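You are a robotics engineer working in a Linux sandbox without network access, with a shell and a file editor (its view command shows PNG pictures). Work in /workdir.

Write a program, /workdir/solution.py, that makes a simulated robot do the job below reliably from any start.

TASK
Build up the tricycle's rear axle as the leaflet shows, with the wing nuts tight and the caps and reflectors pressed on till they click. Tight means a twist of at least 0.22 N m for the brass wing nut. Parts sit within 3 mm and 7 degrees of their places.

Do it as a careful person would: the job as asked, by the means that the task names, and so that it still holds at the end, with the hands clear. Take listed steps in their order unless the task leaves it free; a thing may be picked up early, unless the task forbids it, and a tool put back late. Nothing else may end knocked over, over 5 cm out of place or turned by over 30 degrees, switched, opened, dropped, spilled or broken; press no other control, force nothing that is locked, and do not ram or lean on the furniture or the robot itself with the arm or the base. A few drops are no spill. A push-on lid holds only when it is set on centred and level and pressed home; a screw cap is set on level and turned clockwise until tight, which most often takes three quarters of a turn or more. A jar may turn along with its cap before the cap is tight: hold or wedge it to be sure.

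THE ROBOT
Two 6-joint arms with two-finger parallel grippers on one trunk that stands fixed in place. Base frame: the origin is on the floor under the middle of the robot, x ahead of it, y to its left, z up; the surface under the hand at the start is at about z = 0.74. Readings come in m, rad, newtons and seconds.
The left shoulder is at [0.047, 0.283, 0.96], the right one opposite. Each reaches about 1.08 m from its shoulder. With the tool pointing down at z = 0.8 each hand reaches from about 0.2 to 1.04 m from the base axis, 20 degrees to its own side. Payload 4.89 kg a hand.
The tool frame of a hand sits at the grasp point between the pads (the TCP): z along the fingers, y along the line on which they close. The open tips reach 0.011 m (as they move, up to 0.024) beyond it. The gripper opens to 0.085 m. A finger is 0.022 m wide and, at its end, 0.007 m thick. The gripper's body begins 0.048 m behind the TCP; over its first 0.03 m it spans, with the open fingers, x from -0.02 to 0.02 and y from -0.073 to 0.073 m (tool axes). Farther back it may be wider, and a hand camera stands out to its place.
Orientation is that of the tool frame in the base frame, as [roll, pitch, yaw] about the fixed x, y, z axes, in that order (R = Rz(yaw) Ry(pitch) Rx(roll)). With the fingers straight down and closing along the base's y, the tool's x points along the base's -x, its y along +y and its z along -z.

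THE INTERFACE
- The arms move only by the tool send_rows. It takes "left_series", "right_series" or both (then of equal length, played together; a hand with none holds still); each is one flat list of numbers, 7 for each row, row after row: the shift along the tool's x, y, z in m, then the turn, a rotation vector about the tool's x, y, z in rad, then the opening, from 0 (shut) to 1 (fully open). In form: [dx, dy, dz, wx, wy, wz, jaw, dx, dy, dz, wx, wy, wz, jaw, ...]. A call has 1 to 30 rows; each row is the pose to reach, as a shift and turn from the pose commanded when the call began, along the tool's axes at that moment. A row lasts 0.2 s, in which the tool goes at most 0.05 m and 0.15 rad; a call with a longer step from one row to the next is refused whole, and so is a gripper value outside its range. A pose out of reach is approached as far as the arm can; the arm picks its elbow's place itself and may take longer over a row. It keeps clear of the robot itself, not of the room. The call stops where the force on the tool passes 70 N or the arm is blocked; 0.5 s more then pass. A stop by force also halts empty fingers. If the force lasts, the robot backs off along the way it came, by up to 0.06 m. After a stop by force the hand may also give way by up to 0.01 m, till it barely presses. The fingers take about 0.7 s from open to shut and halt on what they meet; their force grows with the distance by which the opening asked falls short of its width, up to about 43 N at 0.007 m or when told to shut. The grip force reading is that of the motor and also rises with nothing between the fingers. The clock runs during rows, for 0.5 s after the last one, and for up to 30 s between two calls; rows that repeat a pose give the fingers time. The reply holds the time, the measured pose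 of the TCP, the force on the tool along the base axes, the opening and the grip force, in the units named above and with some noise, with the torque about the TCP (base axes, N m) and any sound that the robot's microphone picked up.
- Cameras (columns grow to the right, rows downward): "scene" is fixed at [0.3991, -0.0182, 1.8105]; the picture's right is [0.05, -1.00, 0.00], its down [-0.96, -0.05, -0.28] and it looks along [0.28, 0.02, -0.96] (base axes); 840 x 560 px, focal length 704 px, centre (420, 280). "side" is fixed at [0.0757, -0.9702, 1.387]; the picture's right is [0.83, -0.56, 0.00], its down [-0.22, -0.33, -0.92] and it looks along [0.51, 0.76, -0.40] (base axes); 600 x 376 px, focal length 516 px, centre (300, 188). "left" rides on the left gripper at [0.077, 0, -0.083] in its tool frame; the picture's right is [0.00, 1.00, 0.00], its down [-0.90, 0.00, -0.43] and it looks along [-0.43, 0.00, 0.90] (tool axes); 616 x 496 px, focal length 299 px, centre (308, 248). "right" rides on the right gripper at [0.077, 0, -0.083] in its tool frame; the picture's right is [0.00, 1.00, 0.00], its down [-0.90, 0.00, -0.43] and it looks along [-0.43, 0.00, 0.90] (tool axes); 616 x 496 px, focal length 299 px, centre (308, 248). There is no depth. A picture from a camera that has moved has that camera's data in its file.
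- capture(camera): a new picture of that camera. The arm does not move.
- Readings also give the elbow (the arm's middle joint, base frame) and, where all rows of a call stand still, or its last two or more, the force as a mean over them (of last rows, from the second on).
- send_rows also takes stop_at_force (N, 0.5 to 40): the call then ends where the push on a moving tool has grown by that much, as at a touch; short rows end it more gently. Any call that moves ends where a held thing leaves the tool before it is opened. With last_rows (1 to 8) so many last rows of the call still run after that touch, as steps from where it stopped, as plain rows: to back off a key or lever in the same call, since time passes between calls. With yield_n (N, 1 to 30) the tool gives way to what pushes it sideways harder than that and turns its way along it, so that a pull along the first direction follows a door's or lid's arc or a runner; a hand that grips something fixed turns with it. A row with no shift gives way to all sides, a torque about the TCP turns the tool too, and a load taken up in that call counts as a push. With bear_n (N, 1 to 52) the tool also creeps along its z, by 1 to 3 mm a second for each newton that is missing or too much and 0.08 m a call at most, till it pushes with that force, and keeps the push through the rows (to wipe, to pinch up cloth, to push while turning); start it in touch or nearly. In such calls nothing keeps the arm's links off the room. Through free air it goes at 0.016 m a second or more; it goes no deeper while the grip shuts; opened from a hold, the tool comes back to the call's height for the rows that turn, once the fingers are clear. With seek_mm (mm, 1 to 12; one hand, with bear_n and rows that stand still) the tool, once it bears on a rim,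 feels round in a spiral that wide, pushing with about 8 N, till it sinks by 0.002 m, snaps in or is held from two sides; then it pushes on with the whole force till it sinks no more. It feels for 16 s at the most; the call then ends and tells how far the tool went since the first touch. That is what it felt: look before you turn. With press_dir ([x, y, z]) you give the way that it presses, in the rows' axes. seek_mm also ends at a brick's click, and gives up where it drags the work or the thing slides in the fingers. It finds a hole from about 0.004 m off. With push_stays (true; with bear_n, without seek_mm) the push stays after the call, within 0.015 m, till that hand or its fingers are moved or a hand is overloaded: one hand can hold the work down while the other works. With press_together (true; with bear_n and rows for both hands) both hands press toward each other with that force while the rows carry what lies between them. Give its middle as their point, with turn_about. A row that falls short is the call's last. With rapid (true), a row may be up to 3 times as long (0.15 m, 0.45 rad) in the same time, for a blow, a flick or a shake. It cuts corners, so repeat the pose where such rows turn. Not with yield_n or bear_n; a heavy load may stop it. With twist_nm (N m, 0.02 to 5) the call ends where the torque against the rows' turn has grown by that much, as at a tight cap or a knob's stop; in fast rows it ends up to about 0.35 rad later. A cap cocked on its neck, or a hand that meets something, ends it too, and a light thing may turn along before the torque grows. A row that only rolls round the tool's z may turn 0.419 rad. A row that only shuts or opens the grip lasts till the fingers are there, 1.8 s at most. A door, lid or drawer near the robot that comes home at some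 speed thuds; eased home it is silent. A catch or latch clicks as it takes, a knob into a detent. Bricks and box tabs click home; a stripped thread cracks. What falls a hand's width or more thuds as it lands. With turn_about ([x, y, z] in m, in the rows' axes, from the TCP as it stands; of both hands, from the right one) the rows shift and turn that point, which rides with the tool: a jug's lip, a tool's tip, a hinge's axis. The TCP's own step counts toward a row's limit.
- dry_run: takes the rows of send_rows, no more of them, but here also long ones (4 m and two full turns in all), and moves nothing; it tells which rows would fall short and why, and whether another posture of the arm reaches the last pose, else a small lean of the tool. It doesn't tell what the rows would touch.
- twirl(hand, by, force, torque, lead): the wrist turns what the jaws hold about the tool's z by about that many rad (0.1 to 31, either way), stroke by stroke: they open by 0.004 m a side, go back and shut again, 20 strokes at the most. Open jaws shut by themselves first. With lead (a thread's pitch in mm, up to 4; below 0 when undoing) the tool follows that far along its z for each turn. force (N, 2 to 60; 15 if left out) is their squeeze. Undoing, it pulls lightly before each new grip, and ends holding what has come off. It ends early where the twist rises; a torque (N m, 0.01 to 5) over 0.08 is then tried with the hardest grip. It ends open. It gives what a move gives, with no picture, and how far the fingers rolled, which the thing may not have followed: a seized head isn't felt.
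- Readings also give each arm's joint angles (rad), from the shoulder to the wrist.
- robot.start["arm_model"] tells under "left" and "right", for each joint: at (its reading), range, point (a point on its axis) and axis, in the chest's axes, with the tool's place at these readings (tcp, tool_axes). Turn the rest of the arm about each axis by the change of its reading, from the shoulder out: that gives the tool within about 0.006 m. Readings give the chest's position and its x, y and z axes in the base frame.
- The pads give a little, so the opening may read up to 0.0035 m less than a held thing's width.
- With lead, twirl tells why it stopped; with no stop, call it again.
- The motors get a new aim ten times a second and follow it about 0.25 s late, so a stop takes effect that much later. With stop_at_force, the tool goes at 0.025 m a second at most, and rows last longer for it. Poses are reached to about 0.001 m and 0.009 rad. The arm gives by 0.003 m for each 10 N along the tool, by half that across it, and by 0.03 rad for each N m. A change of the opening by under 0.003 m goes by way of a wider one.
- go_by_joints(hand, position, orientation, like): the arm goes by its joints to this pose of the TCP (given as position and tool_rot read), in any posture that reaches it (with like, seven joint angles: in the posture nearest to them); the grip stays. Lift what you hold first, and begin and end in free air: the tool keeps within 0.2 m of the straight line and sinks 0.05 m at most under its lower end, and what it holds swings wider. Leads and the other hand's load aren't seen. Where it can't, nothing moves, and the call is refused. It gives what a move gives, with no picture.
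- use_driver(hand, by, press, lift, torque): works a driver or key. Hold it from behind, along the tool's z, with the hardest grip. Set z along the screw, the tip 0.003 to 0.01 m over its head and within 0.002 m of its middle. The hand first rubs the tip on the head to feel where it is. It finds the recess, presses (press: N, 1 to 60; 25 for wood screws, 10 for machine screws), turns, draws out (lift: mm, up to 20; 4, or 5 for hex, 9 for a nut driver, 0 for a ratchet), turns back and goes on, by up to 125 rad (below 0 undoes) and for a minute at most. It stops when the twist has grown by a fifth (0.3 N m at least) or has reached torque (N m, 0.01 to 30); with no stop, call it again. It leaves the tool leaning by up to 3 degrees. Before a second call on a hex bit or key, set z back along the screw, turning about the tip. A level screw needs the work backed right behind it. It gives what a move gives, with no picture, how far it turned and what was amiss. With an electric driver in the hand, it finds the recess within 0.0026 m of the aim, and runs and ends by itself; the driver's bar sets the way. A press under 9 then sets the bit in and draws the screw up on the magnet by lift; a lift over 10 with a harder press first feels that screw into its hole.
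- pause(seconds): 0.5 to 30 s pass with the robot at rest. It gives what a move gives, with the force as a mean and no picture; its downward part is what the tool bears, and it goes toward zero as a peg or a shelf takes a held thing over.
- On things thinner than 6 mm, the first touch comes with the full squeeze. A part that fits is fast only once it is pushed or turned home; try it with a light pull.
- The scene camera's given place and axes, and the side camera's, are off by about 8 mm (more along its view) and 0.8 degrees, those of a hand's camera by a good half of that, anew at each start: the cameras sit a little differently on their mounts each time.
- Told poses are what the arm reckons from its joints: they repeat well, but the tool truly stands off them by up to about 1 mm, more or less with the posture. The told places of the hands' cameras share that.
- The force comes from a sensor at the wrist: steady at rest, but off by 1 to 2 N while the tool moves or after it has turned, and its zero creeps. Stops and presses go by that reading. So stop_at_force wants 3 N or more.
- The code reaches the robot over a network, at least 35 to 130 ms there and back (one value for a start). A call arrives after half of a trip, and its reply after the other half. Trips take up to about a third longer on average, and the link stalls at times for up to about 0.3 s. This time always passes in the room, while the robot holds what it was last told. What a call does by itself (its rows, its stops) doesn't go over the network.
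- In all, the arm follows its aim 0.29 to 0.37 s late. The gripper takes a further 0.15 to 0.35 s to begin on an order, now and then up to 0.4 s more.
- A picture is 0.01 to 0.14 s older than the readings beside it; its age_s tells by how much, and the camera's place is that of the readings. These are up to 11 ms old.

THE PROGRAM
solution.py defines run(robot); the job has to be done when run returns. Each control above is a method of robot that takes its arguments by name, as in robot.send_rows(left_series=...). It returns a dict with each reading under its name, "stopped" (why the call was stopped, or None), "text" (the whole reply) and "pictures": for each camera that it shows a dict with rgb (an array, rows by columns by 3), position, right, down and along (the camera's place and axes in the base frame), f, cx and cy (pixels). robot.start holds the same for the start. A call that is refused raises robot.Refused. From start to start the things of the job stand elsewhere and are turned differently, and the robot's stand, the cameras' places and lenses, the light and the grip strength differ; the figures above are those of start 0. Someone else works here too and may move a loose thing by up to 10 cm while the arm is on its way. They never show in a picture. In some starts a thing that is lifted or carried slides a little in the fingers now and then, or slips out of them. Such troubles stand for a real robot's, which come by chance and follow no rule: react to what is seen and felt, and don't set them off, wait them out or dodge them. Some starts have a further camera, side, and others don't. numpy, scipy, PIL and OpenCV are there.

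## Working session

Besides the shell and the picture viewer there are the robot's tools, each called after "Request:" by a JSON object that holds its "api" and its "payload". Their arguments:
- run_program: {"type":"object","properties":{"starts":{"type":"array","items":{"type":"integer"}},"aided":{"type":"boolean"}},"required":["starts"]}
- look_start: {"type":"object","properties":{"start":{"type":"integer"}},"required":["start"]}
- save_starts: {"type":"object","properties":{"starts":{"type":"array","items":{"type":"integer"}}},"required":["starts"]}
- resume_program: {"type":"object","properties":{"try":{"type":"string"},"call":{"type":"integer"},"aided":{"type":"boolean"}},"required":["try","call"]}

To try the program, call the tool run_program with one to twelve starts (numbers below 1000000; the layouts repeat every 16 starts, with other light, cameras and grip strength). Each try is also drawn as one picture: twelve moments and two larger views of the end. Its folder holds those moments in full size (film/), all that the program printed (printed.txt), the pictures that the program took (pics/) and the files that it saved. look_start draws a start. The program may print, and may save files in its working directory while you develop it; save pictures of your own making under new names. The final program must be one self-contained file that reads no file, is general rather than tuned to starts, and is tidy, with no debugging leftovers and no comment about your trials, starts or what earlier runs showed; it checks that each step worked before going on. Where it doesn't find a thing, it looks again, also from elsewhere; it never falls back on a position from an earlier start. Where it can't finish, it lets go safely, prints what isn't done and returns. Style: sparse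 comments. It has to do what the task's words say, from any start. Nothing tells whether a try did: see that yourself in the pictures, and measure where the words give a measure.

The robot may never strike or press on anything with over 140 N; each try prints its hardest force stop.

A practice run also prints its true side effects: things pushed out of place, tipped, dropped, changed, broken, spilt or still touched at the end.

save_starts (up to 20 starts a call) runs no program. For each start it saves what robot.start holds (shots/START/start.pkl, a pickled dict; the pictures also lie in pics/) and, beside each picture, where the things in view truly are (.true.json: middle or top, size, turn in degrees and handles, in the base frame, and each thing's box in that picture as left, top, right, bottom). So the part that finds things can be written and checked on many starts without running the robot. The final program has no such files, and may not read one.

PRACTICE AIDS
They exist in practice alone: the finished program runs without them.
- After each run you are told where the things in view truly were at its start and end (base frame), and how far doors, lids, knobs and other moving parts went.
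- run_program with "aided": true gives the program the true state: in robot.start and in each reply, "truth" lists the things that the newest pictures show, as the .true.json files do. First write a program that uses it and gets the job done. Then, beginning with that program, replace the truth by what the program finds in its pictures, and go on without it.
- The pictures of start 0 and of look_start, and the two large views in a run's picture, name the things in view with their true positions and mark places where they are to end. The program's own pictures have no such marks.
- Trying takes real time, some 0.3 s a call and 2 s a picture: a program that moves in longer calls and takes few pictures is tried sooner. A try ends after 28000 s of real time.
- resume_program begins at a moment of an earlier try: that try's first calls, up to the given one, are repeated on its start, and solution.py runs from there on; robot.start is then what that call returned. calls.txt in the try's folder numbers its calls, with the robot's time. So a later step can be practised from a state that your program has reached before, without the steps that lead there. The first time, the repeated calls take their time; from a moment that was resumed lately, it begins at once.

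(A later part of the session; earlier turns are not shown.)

```bash
cd /workdir && cat src/80_job.py
```

```text
# ---------------------------------------------------------------- the job

ATTEMPTS = 14
TIGHT = 0.35


class Job(Station):
    def run(self):
        views = self.get_bearings()
        nuts = [part for part in self.parts if part.shape is NUT]
        for nut in nuts:
            self.find(nut, views=views)
        nuts[0].pose, nuts[1].pose = sorted((nut.pose for nut in nuts), key=lambda pose: -pose.z[2])
        for nut in sorted(nuts, key=lambda nut: nut.pose.p[0]):
            self.persist(self.clear_away, nut)
        for part in self.parts:
            self.persist(self.mount, part)
            part.done = True

    def persist(self, step, part):
        """Repeats the step till it tells that it is done."""
        for _ in range(ATTEMPTS):
            start, self.plan = part.pose, None
            try:
                if step(part):
                    return
            except Retry as trouble:
                print(f'{part.name}: {trouble}')
                if self.plan and not isinstance(trouble, Moved):
                    part.failures.append(self.plan)
                self.put_back()
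                rests = distance(part.pose(part.shape.cloud), self.obstacles(part)).min() < 0.004 + part.shape.radius / 10
                self.find(part, part.pose if rests else start)
        raise GiveUp(f'the {part.name} has not gone on in {ATTEMPTS} attempts')

    def clear_away(self, nut):
        """Moves a wing nut that would be hard to get at once the wheels are on."""
        now = self.obstacles(nut)
        later = FIXTURES + [b + [[-0.008], [0.008]] if part.shape is WHEEL else b
                            for part in self.parts if part is not nut
                            for b in part.shape.boxes(part.pose if part.shape in (NUT, REFLECTOR) else part.home)]
        plan = plan_next(self.hands, nut, nut.pose, later)
        if plan and plan.cost < (4.5 if angle(nut.pose.z, Z) < 1 else 10):
            return True
        detour = plan_detour(self.hands, nut, nut.pose, now, BENCH_SPOTS, later)
        if detour and not (plan and plan.cost < plan_next(self.hands, nut, detour.end, later).cost + 1):
            self.pick(nut, detour)
            self.set_down(detour.end)
        return plan or detour or len(nut.pushes) > 3 or not self.drag_out(nut)

    def mount(self, part):
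        boxes = self.obstacles(part)
        plan = plan_fit(self.hands, part, part.pose, boxes)
        regrip = (not plan or plan.cost > 8) and plan_regrip(self.hands, part, part.pose, boxes, plan)
        if plan and not regrip:
            self.pick(part, plan)
            self.fit(part, plan.hand)
            if part.shape is NUT:
                self.tighten(part, plan.hand)
            return True
        plan = regrip or plan_detour(self.hands, part, part.pose, boxes, SPOTS, boxes)
        if plan:
            self.pick(part, plan)
            self.set_down(plan.end)
        elif not self.drag_out(part):
            raise GiveUp(f'the {part.name} lies where the fingers cannot get at it')

    def drag_out(self, part):
        """Draws the part toward the open bench; tells whether there was a way to."""
        nuts = [nut for nut in self.parts if nut.shape is NUT and not nut.done]
        stroke = (plan_stroke(self.hands, part, self.obstacles(part))
                  or plan_stroke(self.hands, part, self.obstacles(part, *nuts)))
        if not stroke:
            return False
        (hand, start, opening, way), before = stroke, part.pose
        note('push', part.name, hand.name, start.p * 1e3, angle(start.z, -Z), way * 1e3, opening)
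        self.use(hand).travel(start.shifted(-STAND_OFF * start.z), opening)
        hand.set_opening(opening)
        met = hand.push(STAND_OFF * start.z, 0.002, 4)
        if norm(hand.pose.p - start.p) < 0.004:
            if part.shape is WASHER and not opening:
                hand.press(-Z, 4, [hand.aim.shifted(way * t ** 2) for t in np.linspace(0, 1, 30)])
            else:
                hand.shift(0.001 * met * Z)
                hand.set_opening(0)
                hand.push(way + 0.002 * (hand.gap > 0.001) * Z, 0.004, 5)
        guess = before.shifted((hand.pose.p - start.p) * [1, 1, 0])
        hand.set_opening(opening)
        hand.shift(-STAND_OFF * start.z, 0.01)
        self.find(part, guess)
        if (part.pose.p - before.p) @ way < 0.3 * way @ way:
            part.pushes.append(way)
        return True

    # -- taking up and putting down

    def pick(self, part, plan):
        note('plan', part.name, plan)
        self.plan, hand, start = plan, self.use(plan.hand), plan.start
        goal = start @ plan.grip
        hand.travel(goal.shifted(-STAND_OFF * goal.z), plan.width + SLACK)
        seen = self.sight(hand, part, start)
        part.doubted = not part.doubted and (not seen or norm(seen.p - start.p) > 0.004)
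        if part.doubted:
            raise Moved('it is not where it was')
        if seen and (0.0015 if part.pose is part.store else 0) < norm(seen.p - start.p) < 0.004:
            start, goal = seen, seen @ plan.grip
            hand.move(hand.within_reach(goal.shifted(-0.8 * STAND_OFF * goal.z)))
        flat = np.ptp(start(part.shape.points)[:, 2]) < 0.005
        if hand.push(goal.p - hand.aim.p, 0.003, 5) or flat and hand.push(-0.003 * Z, 0.0003, 3):
            hand.shift(-0.001 * goal.z)
            if norm(hand.aim.p - goal.p) > 0.0035:
                hand.shift(-STAND_OFF * goal.z)
                raise Retry('a finger has met something')
        hand.set_opening(0)
        note('gripped', (hand.pose.p - goal.p) * 1e3, hand.gap, hand.force)
        if not max(0.0007, plan.width - 0.004) < hand.gap < plan.width + 0.002:
            self.let_go()
            raise Retry('the fingers have missed it')
        grip = ~Pose((~hand.pose)(start.p) - Y * (~hand.pose)(goal.p)[1], plan.grip.R.T)
        self.plan, self.held = plan._replace(grip=grip, start=start), part
        hand.load, hand.held_gap = (~grip)(part.shape.cloud), hand.gap
        lift = max(LIFT * Z, LIFT / 2 * Z, key=lambda up: min(0.003, distance(start(part.shape.cloud) + up, self.obstacles()).min()))
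        if not part.sits(start) and hand.push(hand.within_reach(hand.aim.shifted(lift)).p - hand.aim.p, 0.005, 15):
            raise Retry('it does not come up')

    def carried(self):
        return self.plan.hand.pose @ ~self.plan.grip

    def let_go(self):
        hand = self.plan.hand
        self.held = hand.load = None
        hand.set_opening(max(self.plan.width, hand.gap) + SLACK)
        hand.move(hand.within_reach(hand.aim.shifted(-STAND_OFF * hand.aim.z)), 0.01)

    def lower(self, pose):
        part, hand = self.held, self.plan.hand
        hand.travel((pose @ self.plan.grip).shifted(LIFT * Z))
        if not hand.push(-(LIFT - 0.006) * Z, 0.004, 6):
            hand.push(-0.009 * Z, 0.001, 4)
        note('lowered', (self.carried().p - pose.p) * 1e3, bool(hand.stopped))
        part.pose = pose.shifted((self.carried().p - pose.p) * [1, 1, 0])
        self.let_go()

    def set_down(self, pose):
        part, shape = self.held, self.held.shape
        self.lower(pose)
        part.stops.append(pose.p)
        if shape is NUT and angle(pose.z, Z) < 30:
            foot = min(NUT.points, key=lambda point: point @ pose.R[2])
            R = squared_up(NUT, pose, 30).R
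            part.pose = Pose(part.pose(foot) - R @ foot, R)
        seen = self.sight(self.plan.hand, part, part.pose)
        if not seen:
            raise Moved('it has not stayed as it was set down')
        part.pose = seen

    def put_back(self):
        """Empties the hand: a part that would fall goes back where it was taken from."""
        if self.held:
            part, hand = self.held, self.plan.hand
            hand.held_gap = 0
            try:
                hand.set_opening(0)
                if not part.sits(self.carried()) and norm(self.carried().p - self.plan.start.p) > 0.005:
                    if norm(self.carried().p - part.home.p) < part.run + 0.01:
                        hand.push(part.home.z * (part.run + 0.015 - self.short()), 0.004, 15)
                    if not hand.stopped:
                        self.lower(self.plan.start)
            except Retry:
                pass
        if self.held:
            self.held.pose = self.carried()
            self.let_go()

    # -- fitting

    def short(self):
        """How far the held part still has to go."""
        return (self.carried().p - self.held.home.p) @ self.held.home.z

    def fit(self, part, hand):
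        hand.heard = []
        if not part.sits(self.plan.start):
            self.offer(part, hand)
        if part.shape is NUT:
            self.start_thread(hand)
        elif part.shape in (CAP, REFLECTOR):
            self.click(part, hand)
        else:
            self.slide(part, hand)
        part.pose = self.plan.end if part.shape is not NUT else Pose(part.home.p + self.short() * Z, self.carried().R)
        self.let_go()
        self.confirm(part, hand, part.run + 0.001 if part.shape is NUT else 0.0025)

    def confirm(self, part, hand, proud):
        """Looks whether the part has stayed in its place, standing out of it by no more than this."""
        def in_place(pose):
            return pose and part.sits(pose) and (~part.home)(pose.p)[2] < proud

        seen = self.sight(hand, part, part.pose)
        if not in_place(seen):
            self.find(part, part.pose)
        elif part.shape is NUT:
            part.pose = seen
        if not in_place(part.pose) or hand.heard[-1:] == ['pop']:
            raise Retry('it has not stayed in its place')

    def offer(self, part, hand):
        """Brings the part's hole onto the axle, stud or peg, or the pin's point into its hole."""
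        out = part.home.z
        hand.travel((self.plan.end @ self.plan.grip).shifted(out * (part.run + 0.014)))
        across = hand.pose.R.T[::2] if part.shape.radius > 0.05 else unit(cross(out, hand.pose.R[:, 1]))
        seen = self.sight(hand, part, self.carried(), across)
        if seen and norm(seen.p - self.carried().p) > 0.0025 and not part.failures:
            self.plan = self.plan._replace(grip=~Pose(seen.p, self.carried().R) @ hand.pose)
        hand.move((self.plan.end @ self.plan.grip).shifted(out * (part.run + 0.005)))
        met = hand.push(-out * 0.01, 0.001, 4)
        if met and part.shape is not NUT and self.short() > max(0.0025, part.run - 0.005):
            note('rim', (self.carried().p - part.home.p) * 1e3)
            hand.press(-out, 8, seek_mm=7 if part.failures else 4)
            note('sought', (self.carried().p - part.home.p) * 1e3)

    def slide(self, part, hand):
        """Pushes the part home; where it binds, the hand eases off and tries a little to one side."""
        out, aside = part.home.z, np.zeros(3)
        for force, x, y in ((5, 0, 0), (7, -0.7, 0), (7, 0, 0.7), (7, 0, -0.7), (9, 0.7, 0), (12, 0, 0)):
            if self.short() > 0.0025 and force > 5:
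                self.line_up(part, hand)
                eased = part.home.R @ mm(x, y, 0)
                hand.play([hand.aim.shifted(eased - aside + 0.0015 * out)], stop_at_force=10)
                aside = eased
            if self.short() > (0.0012 if x <= y == 0 else 0.0025):
                hand.push(-out * (self.short() + 0.003), 0.004, force)
                note('slid', (self.carried().p - part.home.p) * 1e3, hand.force, bool(hand.stopped))
        if self.short() > 0.0025:
            raise Retry('it does not slide home')

    def line_up(self, part, hand):
        """A part that has swivelled in the fingers and gone on askew swivels back as the hand goes to the axis."""
        before, astray = hand.aim, part.home.R @ ((~part.home)(self.carried().p) * [1, 1, 0])
        if norm(astray) > 0.0018 and self.short() < part.run - 0.005 and hand.push(-astray, 0.001, 5):
            hand.move(before)

    def click(self, part, hand):
        out = part.home.z
        self.slide(part, hand)
        for force in (7, 11, 16, 22):
            if hand.heard[-1:] != ['snap']:
                hand.press(-out, force)
                note('pressed', force, self.short() * 1e3, hand.force, hand.heard)
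        if hand.heard[-1:] != ['snap'] and not hand.push(out * 0.004, 0.0005, 3):
            raise Retry('it does not click')

    def start_thread(self, hand):
        grip = self.plan.grip
        nut, turns = hand.aim @ ~grip, np.linspace(0, FIRST_TURN, 15)
        for force in (5, 7, 9):
            note('on stud', self.carried().p * 1e3)
            hand.press(-Z, force, [nut.spun(-a) @ grip for a in turns[1:]])
            caught = hand.push(0.004 * Z, 0.0005, 3)
            note('pull', caught, self.carried().p * 1e3)
            if caught:
                return
            nut = Pose(np.r_[nut.p[:2], self.carried().p[2]], nut.R)
            hand.play([nut.spun(-a) @ grip for a in turns[::-1]])
        raise Retry('it does not catch the thread')

    def tighten(self, nut, hand):
        """The half-open fingers drive the wings like a fork, half a turn at a stroke."""
        def sweep(start, end, step):
            return [level.spun(roll) for roll in np.linspace(start, end, int(abs(end - start) / step) + 2)]

        def roll_of(R):
            return np.degrees(hand.roll(Pose(level.p, R)))

        level, wide, fork, lag, end = fork_pose(hand, nut), 0.052, 0.021, 36, 110
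        wings = roll_of(squared_up(NUT, nut.pose, 30).R @ DOWN)
        for stroke in range(24):
            wings = (wings + 165) % 180 - 165
            if stroke:
                poses = sweep(roll_of(hand.aim.R), wings, 23)
                hand.play(poses, [wide] * len(poses))
            else:
                hand.travel(level.spun(wings).shifted(0.03 * Z), wide)
                hand.move(level.spun(wings), 0.01)
            hand.set_opening(fork)
            hand.play(sweep(wings, end, 20 if stroke < 8 else 8)[1:], twist_nm=0.3)
            twists = [hand.torque[2]] if hand.stopped else []
            while 0 < len(twists) < 9 and twists[-1] - twists[0] < TIGHT + 0.05:
                hand.play([hand.aim.spun(4)])
                twists.append(hand.torque[2])
            wings = max(wings, roll_of(hand.aim.R) - lag)
            if twists:
                # the sensor's zero wanders as the wrist turns, so the twist is read off its release
                hand.set_opening(wide)
                note('stroke', stroke, np.array(twists) * 100, hand.torque[2] * 100, hand.heard)
                if twists[-1] - hand.torque[2] > TIGHT:
                    break
        else:
            raise GiveUp(f'the {nut.name} does not get tight')
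        nut.pose = Pose(nut.home.p, exp(swing(level.z, -Z)) @ level.spun(wings).R @ DOWN)
        hand.move(hand.within_reach(hand.aim.shifted(STAND_OFF * Z)), 0.01)
        self.confirm(nut, hand, 0.003)


def attempt(step):
    try:
        step()
    except (GiveUp, Retry) as trouble:
        print(f'Stopped: {trouble}.')


def run(robot):
    job = Job(robot)
    attempt(job.run)
    attempt(job.put_back)
    for hand in job.hands:
        attempt(hand.park)
    undone = [part.name for part in job.parts if not part.done]
    print(f"Not done: {', '.join(undone)}." if undone else 'The rear axle is built up.')
```

```bash
cd /workdir && cat src/60_plan.py src/70_search.py
```

```text
# ---------------------------------------------------------------- choosing a hand and a grip

SLACK = 0.009
STAND_OFF = 0.035
LIFT = 0.03
FIRST_TURN = 75
BENCH_SPOTS = np.vstack([lattice((-30, 35), (-252, 252), (0,)), (-50, -440, 0), (-130, -325, 8)]) / 1000
SPOTS = np.vstack([BENCH_SPOTS, mm((-8, 0, 124), (-150, 0, 8), (-140, 325, 8))])

# grip is the tool's pose in the part's frame; start and end are poses of the part
Plan = namedtuple('Plan', 'cost hand grip width start end')


def tilt_cost(pointing_z):
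    tilt = np.degrees(np.arccos(np.clip(-pointing_z, -1, 1)))
    return np.where(tilt < 91, (tilt / 50) ** 2, np.inf)


def grip_costs(hand, grip, pose, way, boxes, guided=False):
    """Cost of each place of the grip with the part in this pose, free to move along the way."""
    costs, gap = np.full(len(grip.places), np.inf), grip.width + SLACK
    R, places = pose.R @ grip.R, pose(grip.places)
    path = places.mean(0) + np.array([way, 0.6 * way, -STAND_OFF * R[:, 2], -0.6 * STAND_OFF * R[:, 2]])
    if (tilt_cost(R[2, 2]) < np.inf and all(hand.spare_reach(Pose(p, R)) > -0.008 for p in path)
            and hand.clearance(path, R, gap, boxes).min() > 0):
        open_ones = distance(np.vstack(places[:, None] + fingers(PAD[::4], gap) @ R.T), boxes)
        for k in np.flatnonzero(open_ones.reshape(len(places), -1).min(1) > 0):
            spare = min(hand.spare_reach(Pose(places[k] + along, R)) for along in (0, way * guided))
            room = min(hand.clearance(places[k], R, gap, boxes)[0],
                       distance(places[k] + fingers(PAD[::4], grip.width + 0.002) @ R.T, boxes).min())
            if spare > 0.001 and room > 0.0003:
                costs[k] = tilt_cost(R[2, 2]) + 3 * np.exp(-room / 0.0015) + np.exp(-spare / 0.02)
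    return costs


def moves(hands, part, start, ends, way, boxes, extra=0, grips=None, span=1):
    """Plans that take the part from start to one of the ends against the way, best first.

    The grip has to do for span ends in a row; extra is a further cost of each end.
    """
    @functools.cache
    def leaving(n, j):
        return grip_costs(*takings[n][:2], ends[j % len(ends)], way, boxes, part.sits(ends[0]))

    if not hands or not ends:
        return
    shape, boxes, takings, found = part.shape, np.array(boxes), [], {}
    starts = [start.spun(a) for a in shape.spins]
    if shape.reversible:
        starts += [pose @ Pose(np.zeros(3), DOWN) for pose in starts]
    for hand, grip in itertools.product(hands, grips or shape.grips):
        base = grip.costs + max(0, 0.3 - 3 * hand.side * (start.p[1] + ends[0].p[1]))
        base += sum(old.hand is hand and np.allclose(old.grip.R, grip.R) for old in part.failures)
        takings.append((hand, grip, np.array([base + grip_costs(hand, grip, pose, LIFT * Z, boxes) for pose in starts])))
    turned = np.arccos(np.clip([[(np.sum(a.R * b.R) - 1) / 2 for b in ends] for a in starts], -1, 1))
    between = 0.3 * turned + 1.5 * (turned > 0.15) * (shape is not NUT) + extra
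    between += [2 * sum(norm(end.p - old) < 0.02 for old in part.stops) for end in ends]
    ups = np.array([end.R[2] for end in ends])
    bounds = np.array([costs.min(1)[:, None] + between + tilt_cost(ups @ grip.R[:, 2]) for _, grip, costs in takings])
    given = set()
    for n, i, j in zip(*np.unravel_index(bounds.argsort(None), bounds.shape)):
        for end in sorted(found.keys() - given, key=lambda end: found[end].cost):
            if found[end].cost <= bounds[n, i, j]:
                given.add(end)
                yield found[end]
        if bounds[n, i, j] == np.inf:
            break
        hand, grip, costs = takings[n]
        if j not in given:
            costs = costs[i] + between[i, j] + np.max([leaving(n, j - k) for k in range(span)], 0)
            if costs.min() < (found[j].cost if j in found else np.inf):
                found[j] = Plan(costs.min(), hand, Pose(grip.places[costs.argmin()], grip.R), grip.width, starts[i], ends[j])
    yield from sorted((found[end] for end in found.keys() - given), key=lambda plan: plan.cost)


def plan_fit(hands, part, start, boxes):
    shape, home = part.shape, part.home
    if shape is not NUT:
        return next(moves(hands, part, start, [home.spun(a) for a in shape.spins], home.z * (part.run + 0.008), boxes), None)
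    if angle(start.z, Z) < 1:
        ends = [home.shifted(part.run * Z).spun(a) for a in range(0, 360, 15)]
        grips = [grip for grip in shape.grips if grip.width < 0.02 and grip.R[2, 2] < -0.95]
        hands = [hand for hand in hands if fork_pose(hand, part)]
        for plan in moves(hands, part, start, ends, 0.008 * Z, boxes, 0, grips, FIRST_TURN // 15 + 1):
            return plan._replace(end=plan.end.shifted(-part.run * Z))


def fork_pose(hand, nut):
    """The tool's pose astride the fitted nut's wings, leaning no more than the arm's reach makes it."""
    for lean in range(0, 13, 2):
        R = turn(unit(cross(Z, hand.shoulder - nut.home.p)), lean) @ DOWN
        pose = Pose(nut.home.p + (0.015 + lean / 6000) * Z - 0.016 * R[:, 2], R)
        if hand.spare_reach(pose) > 0.008:
            return pose.spun(-np.degrees(hand.roll(pose)))


def free_spots(shape, spots, boxes):
    return [spot for spot in spots if distance(spot, boxes)[0] < 0.002
            and distance(spot, [b for b in boxes if b[1, 2] > spot[2] + 0.002])[0] > shape.radius + 0.006]


def plan_regrip(hands, part, start, boxes, direct=None):
    """A move that sets the part up for fitting: a nut on its foot, any other part in, on or by its cradle."""
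    shape, store = part.shape, part.store
    if shape is NUT:
        ends = [resting(NUT, spot, turn(Z, a) @ turn(X, tip)) for spot in free_spots(NUT, SPOTS, boxes)
                for tip in (0, 14, 28) if tip <= angle(start.z, Z) for a in range(0, 360, 30)]
    elif shape is WASHER and abs(start.z[2]) > 0.7:
        ends = [resting(WASHER, np.r_[store.p[:2], 0.013], turn(Z, a)) for a in shape.spins]
    elif shape is REFLECTOR:
        ends = [resting(REFLECTOR, mm(-150, -325, 8), store.spun(a).R) for a in shape.spins]
    else:
        ends = [Pose(store.p, turn(Z, a) @ store.R).spun(b) for a in (0, 180) for b in shape.spins]
    tipped = np.array([angle(end.z, Z) / 14 * (shape is NUT) for end in ends])
    far = np.array([3 * norm(end.p - start.p) for end in ends])
    tries = Counter()
    for plan in moves(hands, part, start, ends, LIFT * Z, boxes, tipped + far):
        spot = tuple(plan.end(shape.middle)[:2].round(3))
        tries[spot] += 1
        then = tries[spot] <= 6 and plan_fit(hands, part, squared_up(shape, plan.end, 30), boxes)
        if then and (not direct or then.cost < direct.cost - 1.5):
            return plan._replace(cost=plan.cost + max(0, then.cost - 5))


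def plan_next(hands, part, start, boxes):
    return plan_fit(hands, part, start, boxes) or plan_regrip(hands, part, start, boxes)


def plan_detour(hands, part, start, boxes, spots, later_boxes):
    """A move to the open bench, lying as it does, from where the part can be taken further."""
    ends = [resting(part.shape, spot, turn(Z, a) @ start.R)
            for spot in free_spots(part.shape, spots, boxes) for a in range(0, 360, 45)]
    best, far = None, np.array([3 * norm(end.p - start.p) for end in ends])
    for k, plan in enumerate(moves(hands, part, start, ends, LIFT * Z, boxes, far)):
        if best and best.cost < plan.cost + 3.5 + 0.7 * k:
            break
        then = plan_next(hands, part, plan.end, later_boxes)
        if then and (not best or plan.cost + then.cost < best.cost):
            best = plan._replace(cost=plan.cost + then.cost)
    return best


# ---------------------------------------------------------------- drawing a part into the open

Stroke = namedtuple('Stroke', 'hand start opening way')
SHUT = fingers(np.vstack([PAD, KNUCKLE]), 0)


def room_round(spots, boxes, above):
    """Level distance from each spot to the nearest box that rises above this height."""
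    return distance(spots, [b + [-Z, Z] for b in boxes if b[1, 2] > above and b[0, 2] < 0.2])


def ways_out(part, boxes):
    """Level shifts that the part is free to make, those that end most in the open first."""
    cloud, middle, ways = part.pose(part.shape.cloud), part.pose(part.shape.middle), []
    floor, top = cloud[:, 2].min() + 0.002, cloud[:, 2].max()
    walls = boxes[boxes[:, 1, 2] > floor]
    for heading in range(0, 360, 15):
        for way in np.outer(np.arange(0.01, 0.151, 0.01), turn(Z, heading) @ X):
            if distance(cloud + way, walls).min() < min(0, distance(cloud, walls).min() - 0.001):
                break
            openness = (3 * room_round(middle + way, boxes, top + 0.03)[0]
                        + 2 * min(0.07, room_round(middle + way, OFF_BENCH, -1)[0])
                        + 3 * min(0.015, room_round(cloud + way, boxes, floor).min()))
            ways.append((0.5 * norm(way) - openness + 0.1 * sum(angle(way, old) < 40 for old in part.pushes), heading, way))
    shortest = {}
    for _, heading, way in sorted(ways, key=lambda w: w[0]):
        if 0.025 < norm(way) < 0.6 * shortest.get(heading, 1):
            shortest[heading] = norm(way)
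            yield way


def touches(hands, spot, boxes, cloud=None):
    """Hands, poses and openings with the fingers' lowest edge at the spot, shut or astride the cloud; best first."""
    found = []
    for lean in range(0, 61, 6):
        for heading, yaw in itertools.product(np.linspace(0, 360, lean // 2 + 1, endpoint=False), range(0, 360, 15)):
            R, opening, cost = turn(turn(Z, heading) @ X, lean) @ tool(yaw, 0), 0, 0
            tips = SHUT @ R.T
            p = spot - tips[tips[:, 2] < tips[:, 2].min() + 0.001].mean(0)
            if cloud is not None:
                across, level = cloud @ R[:, 1], R[:, 1] * [1, 1, 0]
                opening = np.ptp(across) + SLACK
                raised = max(0, tips[:, 2].min() - (fingers(PAD, min(opening, OPEN)) @ R[2]).min())
                if opening > OPEN or raised > 0.35 * np.ptp(cloud[:, 2]):
                    continue
                p, cost = p + raised * Z, 200 * raised
                p = p + level * ((across.min() + across.max()) / 2 - p @ R[:, 1]) / (level @ level)
            for hand in hands:
                spare = hand.spare_reach(Pose(p, R))
                if spare > 0.001 and (room := hand.clearance(p + 0.003 * Z, R, opening, boxes)[0]) > 0:
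                    found.append((cost + tilt_cost(R[2, 2]) + np.exp(-room / 0.004) + np.exp(-spare / 0.1),
                                  hand, Pose(p, R), opening))
    found.sort(key=lambda touch: touch[0])
    return [touch[1:] for touch in found[::len(found) // 150 + 1]]


def plan_stroke(hands, part, boxes):
    """The fingers nip the part anyhow, or, shut, draw a washer along under their tips and push any other from behind."""
    cloud, boxes, middle = part.pose(part.shape.cloud), np.array(boxes), part.pose(part.shape.middle)
    top, height = cloud[:, 2].max(), np.ptp(cloud[:, 2])
    crown = cloud[cloud[:, 2] > top - 0.002].mean(0) if part.shape is WASHER else middle
    means = [(np.r_[middle[:2], max(top - height, floor_under(middle)[2]) + 0.001], cloud, (0,)),
             (np.r_[crown[:2], top], None, (0,) if part.shape is WASHER else (0.8, 0.55))]
    for spot, astride, depths in means[::-1] if len(part.pushes) % 2 else means:
        options = touches(hands, spot, boxes, astride)
        for way in ways_out(part, boxes) if options else []:
            ahead = unit(way)
            for depth, (hand, (p, R), opening) in itertools.product(depths, options):
                p = p - depth * height * Z - 0.003 * ahead * (not opening)
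                if depth:
                    tips = p + SHUT @ R.T
                    p = p - ahead * ((tips[tips[:, 2] < top + 0.004] @ ahead).max() - (cloud @ ahead).min() + 0.003)
                path = p + np.vstack([np.outer((1, 0), way) - STAND_OFF * R[:, 2], np.outer((0, 1, 0.25, 0.5, 0.75), way)])
                if all(hand.spare_reach(Pose(q, R)) > 0.001 and hand.clearance(q, R, opening, boxes)[0] > 0 for q in path):
                    return Stroke(hand, Pose(p, R), opening, way)


# ---------------------------------------------------------------- keeping track of the parts

AREAS = np.array([(-110, -200, 10), (-90, -400, 10), (20, -170, 10), (-160, 0, 10), (140, -300, 10), (60, -520, 10),
                  (-90, 0, 10), (-110, 200, 10), (20, 170, 10), (120, 300, 10), (-80, 370, 10), (70, 0, 80)]) / 1000


class Station:
    """The hands and the parts; a part whose pose is None has to be looked for."""

    def __init__(self, robot):
        self.robot, self.parts, self.hands, self.held = robot, leaflet(), [], None

    def obstacles(self, *without):
        return FIXTURES + [b for part in self.parts if part.pose and part not in (*without, self.held)
                           for b in part.shape.boxes(part.pose)]

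    def hazards(self):
        """The obstacles, and a layer over the bench as high as any part that is not found yet."""
        return self.obstacles() + [box((-240, 290), (-700, 440), (-999, 2000 * part.shape.radius + 10))
                                   for part in self.parts if not part.pose]

    def use(self, hand):
        for other in self.hands:
            if other is not hand:
                other.park()
        return hand

    def get_bearings(self):
        """Finds the bench and sets up both hands; gives the views taken on the way."""
        def take_hands(frame):
            self.hands = [Hand(self.robot, reply, name, side, frame, self.hazards) for name, side in SIDES]

        reply, cameras = self.robot.start, ('scene', 'left', 'right')
        frame, score = find_bench([View(reply['pictures'][name]) for name in cameras])
        note('bench', frame * 1e3, score)
        if score < 0.5:
            take_hands(frame)
            for hand in self.hands:
                hand.move(hand.aim.shifted(mm(-60, 80 * hand.side, 60)).spun(40 * hand.side))
            reply = self.hands[-1].reply
            frame, score = find_bench([View(self.robot.capture(camera=name)['pictures'][name]) for name in cameras])
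            if score < 0.4:
                raise GiveUp('the axle stand is not in sight')
        take_hands(frame)
        return [view for hand in self.hands for view in self.use(hand).calibrate()]

    def sight(self, hand, part, pose, shifts=None):
        """Where a new picture shows the part near this pose, if it does."""
        view = hand.look()
        if shifts is None:
            shifts = (X, Y) if angle(view.o - pose.p, Z) < 65 else unit(cross(view.o - pose.p, Z))
        seen, edges = snap([view], part.shape, pose, self.obstacles(part), shifts, Z if part.shape is NUT else ())
        note('sight', part.name, (seen.p - pose.p) * 1e3, round(edges, 2))
        return seen if edges > 0.4 else None

    def masked(self, view, part):
        """The view with the known things marked, so that they are not taken for this part."""
        brass, grey = [], GREY_BODIES + [lattice(*DECK.T)] * (part.shape is WHEEL)
        for other in self.parts:
            if other.pose and other is not part:
                (brass if other.shape.colour in ('brass', 'orange') else grey).extend(map(other.pose, other.shape.pieces))
        view.no_brass, view.no_grey = view.mask(brass), view.mask(grey)
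        return view

    def views_of(self, part, spot, nearest):
        """Takes one view of the spot after another, each from a new side."""
        choices = [(hand, hand.viewpoints(spot, nearest, self.obstacles())) for hand in self.hands]
        hand, options = max(choices, key=lambda choice: len(choice[1]) + 100 * choice[0].side * spot[1])
        ways = []
        while options:
            pose, way, _ = options.pop(np.argmin([
                cost + 12 * norm(log(hand.pose.R.T @ pose.R)) + 150 * sum(np.exp(-angle(way, old) / 20) for old in ways)
                for pose, way, cost in options]))
            try:
                self.use(hand).travel(pose, OPEN)
            except Retry:
                continue
            ways.append(way)
            yield self.masked(hand.look(), part)

    def inspect(self, part, spot, guess, sure, follow=True):
        """Sets the part's pose if it lies at this spot; gives the views taken."""
        shape, boxes, views, fits = part.shape, self.obstacles(), [], []
        guesses = [guess] if guess and norm(guess.p - spot) < shape.radius + 0.03 else []
        for view in itertools.islice(self.views_of(part, spot, 0.15 + 1.3 * shape.radius), 5):
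            views.append(view)
            if len(views) >= 3:
                pose, colour, edges = fit = find_pose(views, shape, spot, boxes, guesses)
                note('inspect', part.name, spot * 1e3, pose.p * 1e3, angle(pose.z, Z), colour, edges)
                if follow and colour > 0.6 and edges > 0.4 and norm(pose(shape.middle) - spot) > shape.radius + 0.03:
                    return views + self.inspect(part, pose(shape.middle), part.store, sure, False)
                fits.append(fit)
                if edges > 0.58 or edges + colour < 0.9:
                    break
        for pose, colour, edges in sorted(fits, key=lambda fit: fit.edges):
            air = distance(pose(shape.cloud), boxes).min()
            if min(edges, colour) > 0.45 and edges + 0.5 * colour > sure and -0.015 < air < 0.004 + shape.radius / 10:
                part.pose = pose.shifted(-Z * air) if abs(air) < 0.0015 else pose
        return views

    def find(self, part, guess=None, views=()):
        """Looks for the part in this pose and all over the bench, then once more from other sides."""
        part.pose, shape, boxes = None, part.shape, self.obstacles(part)
        chart = chart_of([self.masked(view, part) for view in views], shape, boxes)
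        areas = sorted(AREAS, key=lambda area: norm(area - guess.p)) if guess else AREAS
        sweeps = [self.views_of(part, area, 0.3) for area in areas]
        for least, sure in ((0.2 if shape is PIN else 0.33, 0.95), (0.12, 0.84)):
            tried = []
            if guess:
                chart += chart_of(self.inspect(part, guess(shape.middle), guess, sure), shape, boxes)
            for sweep in [[]] + sweeps:
                chart += chart_of(itertools.islice(sweep, 1), shape, boxes)
                for score, spot in likely_spots(chart, shape)[:6]:
                    if not part.pose and score > least and all(norm(spot - old) > 0.015 for old in tried):
                        note('spot', round(score, 2), spot * 1e3)
                        tried.append(spot)
                        chart += chart_of(self.inspect(part, spot, part.store, sure), shape, boxes)
                if part.pose:
                    return
        raise GiveUp(f'the {part.name} is nowhere to be seen')
```

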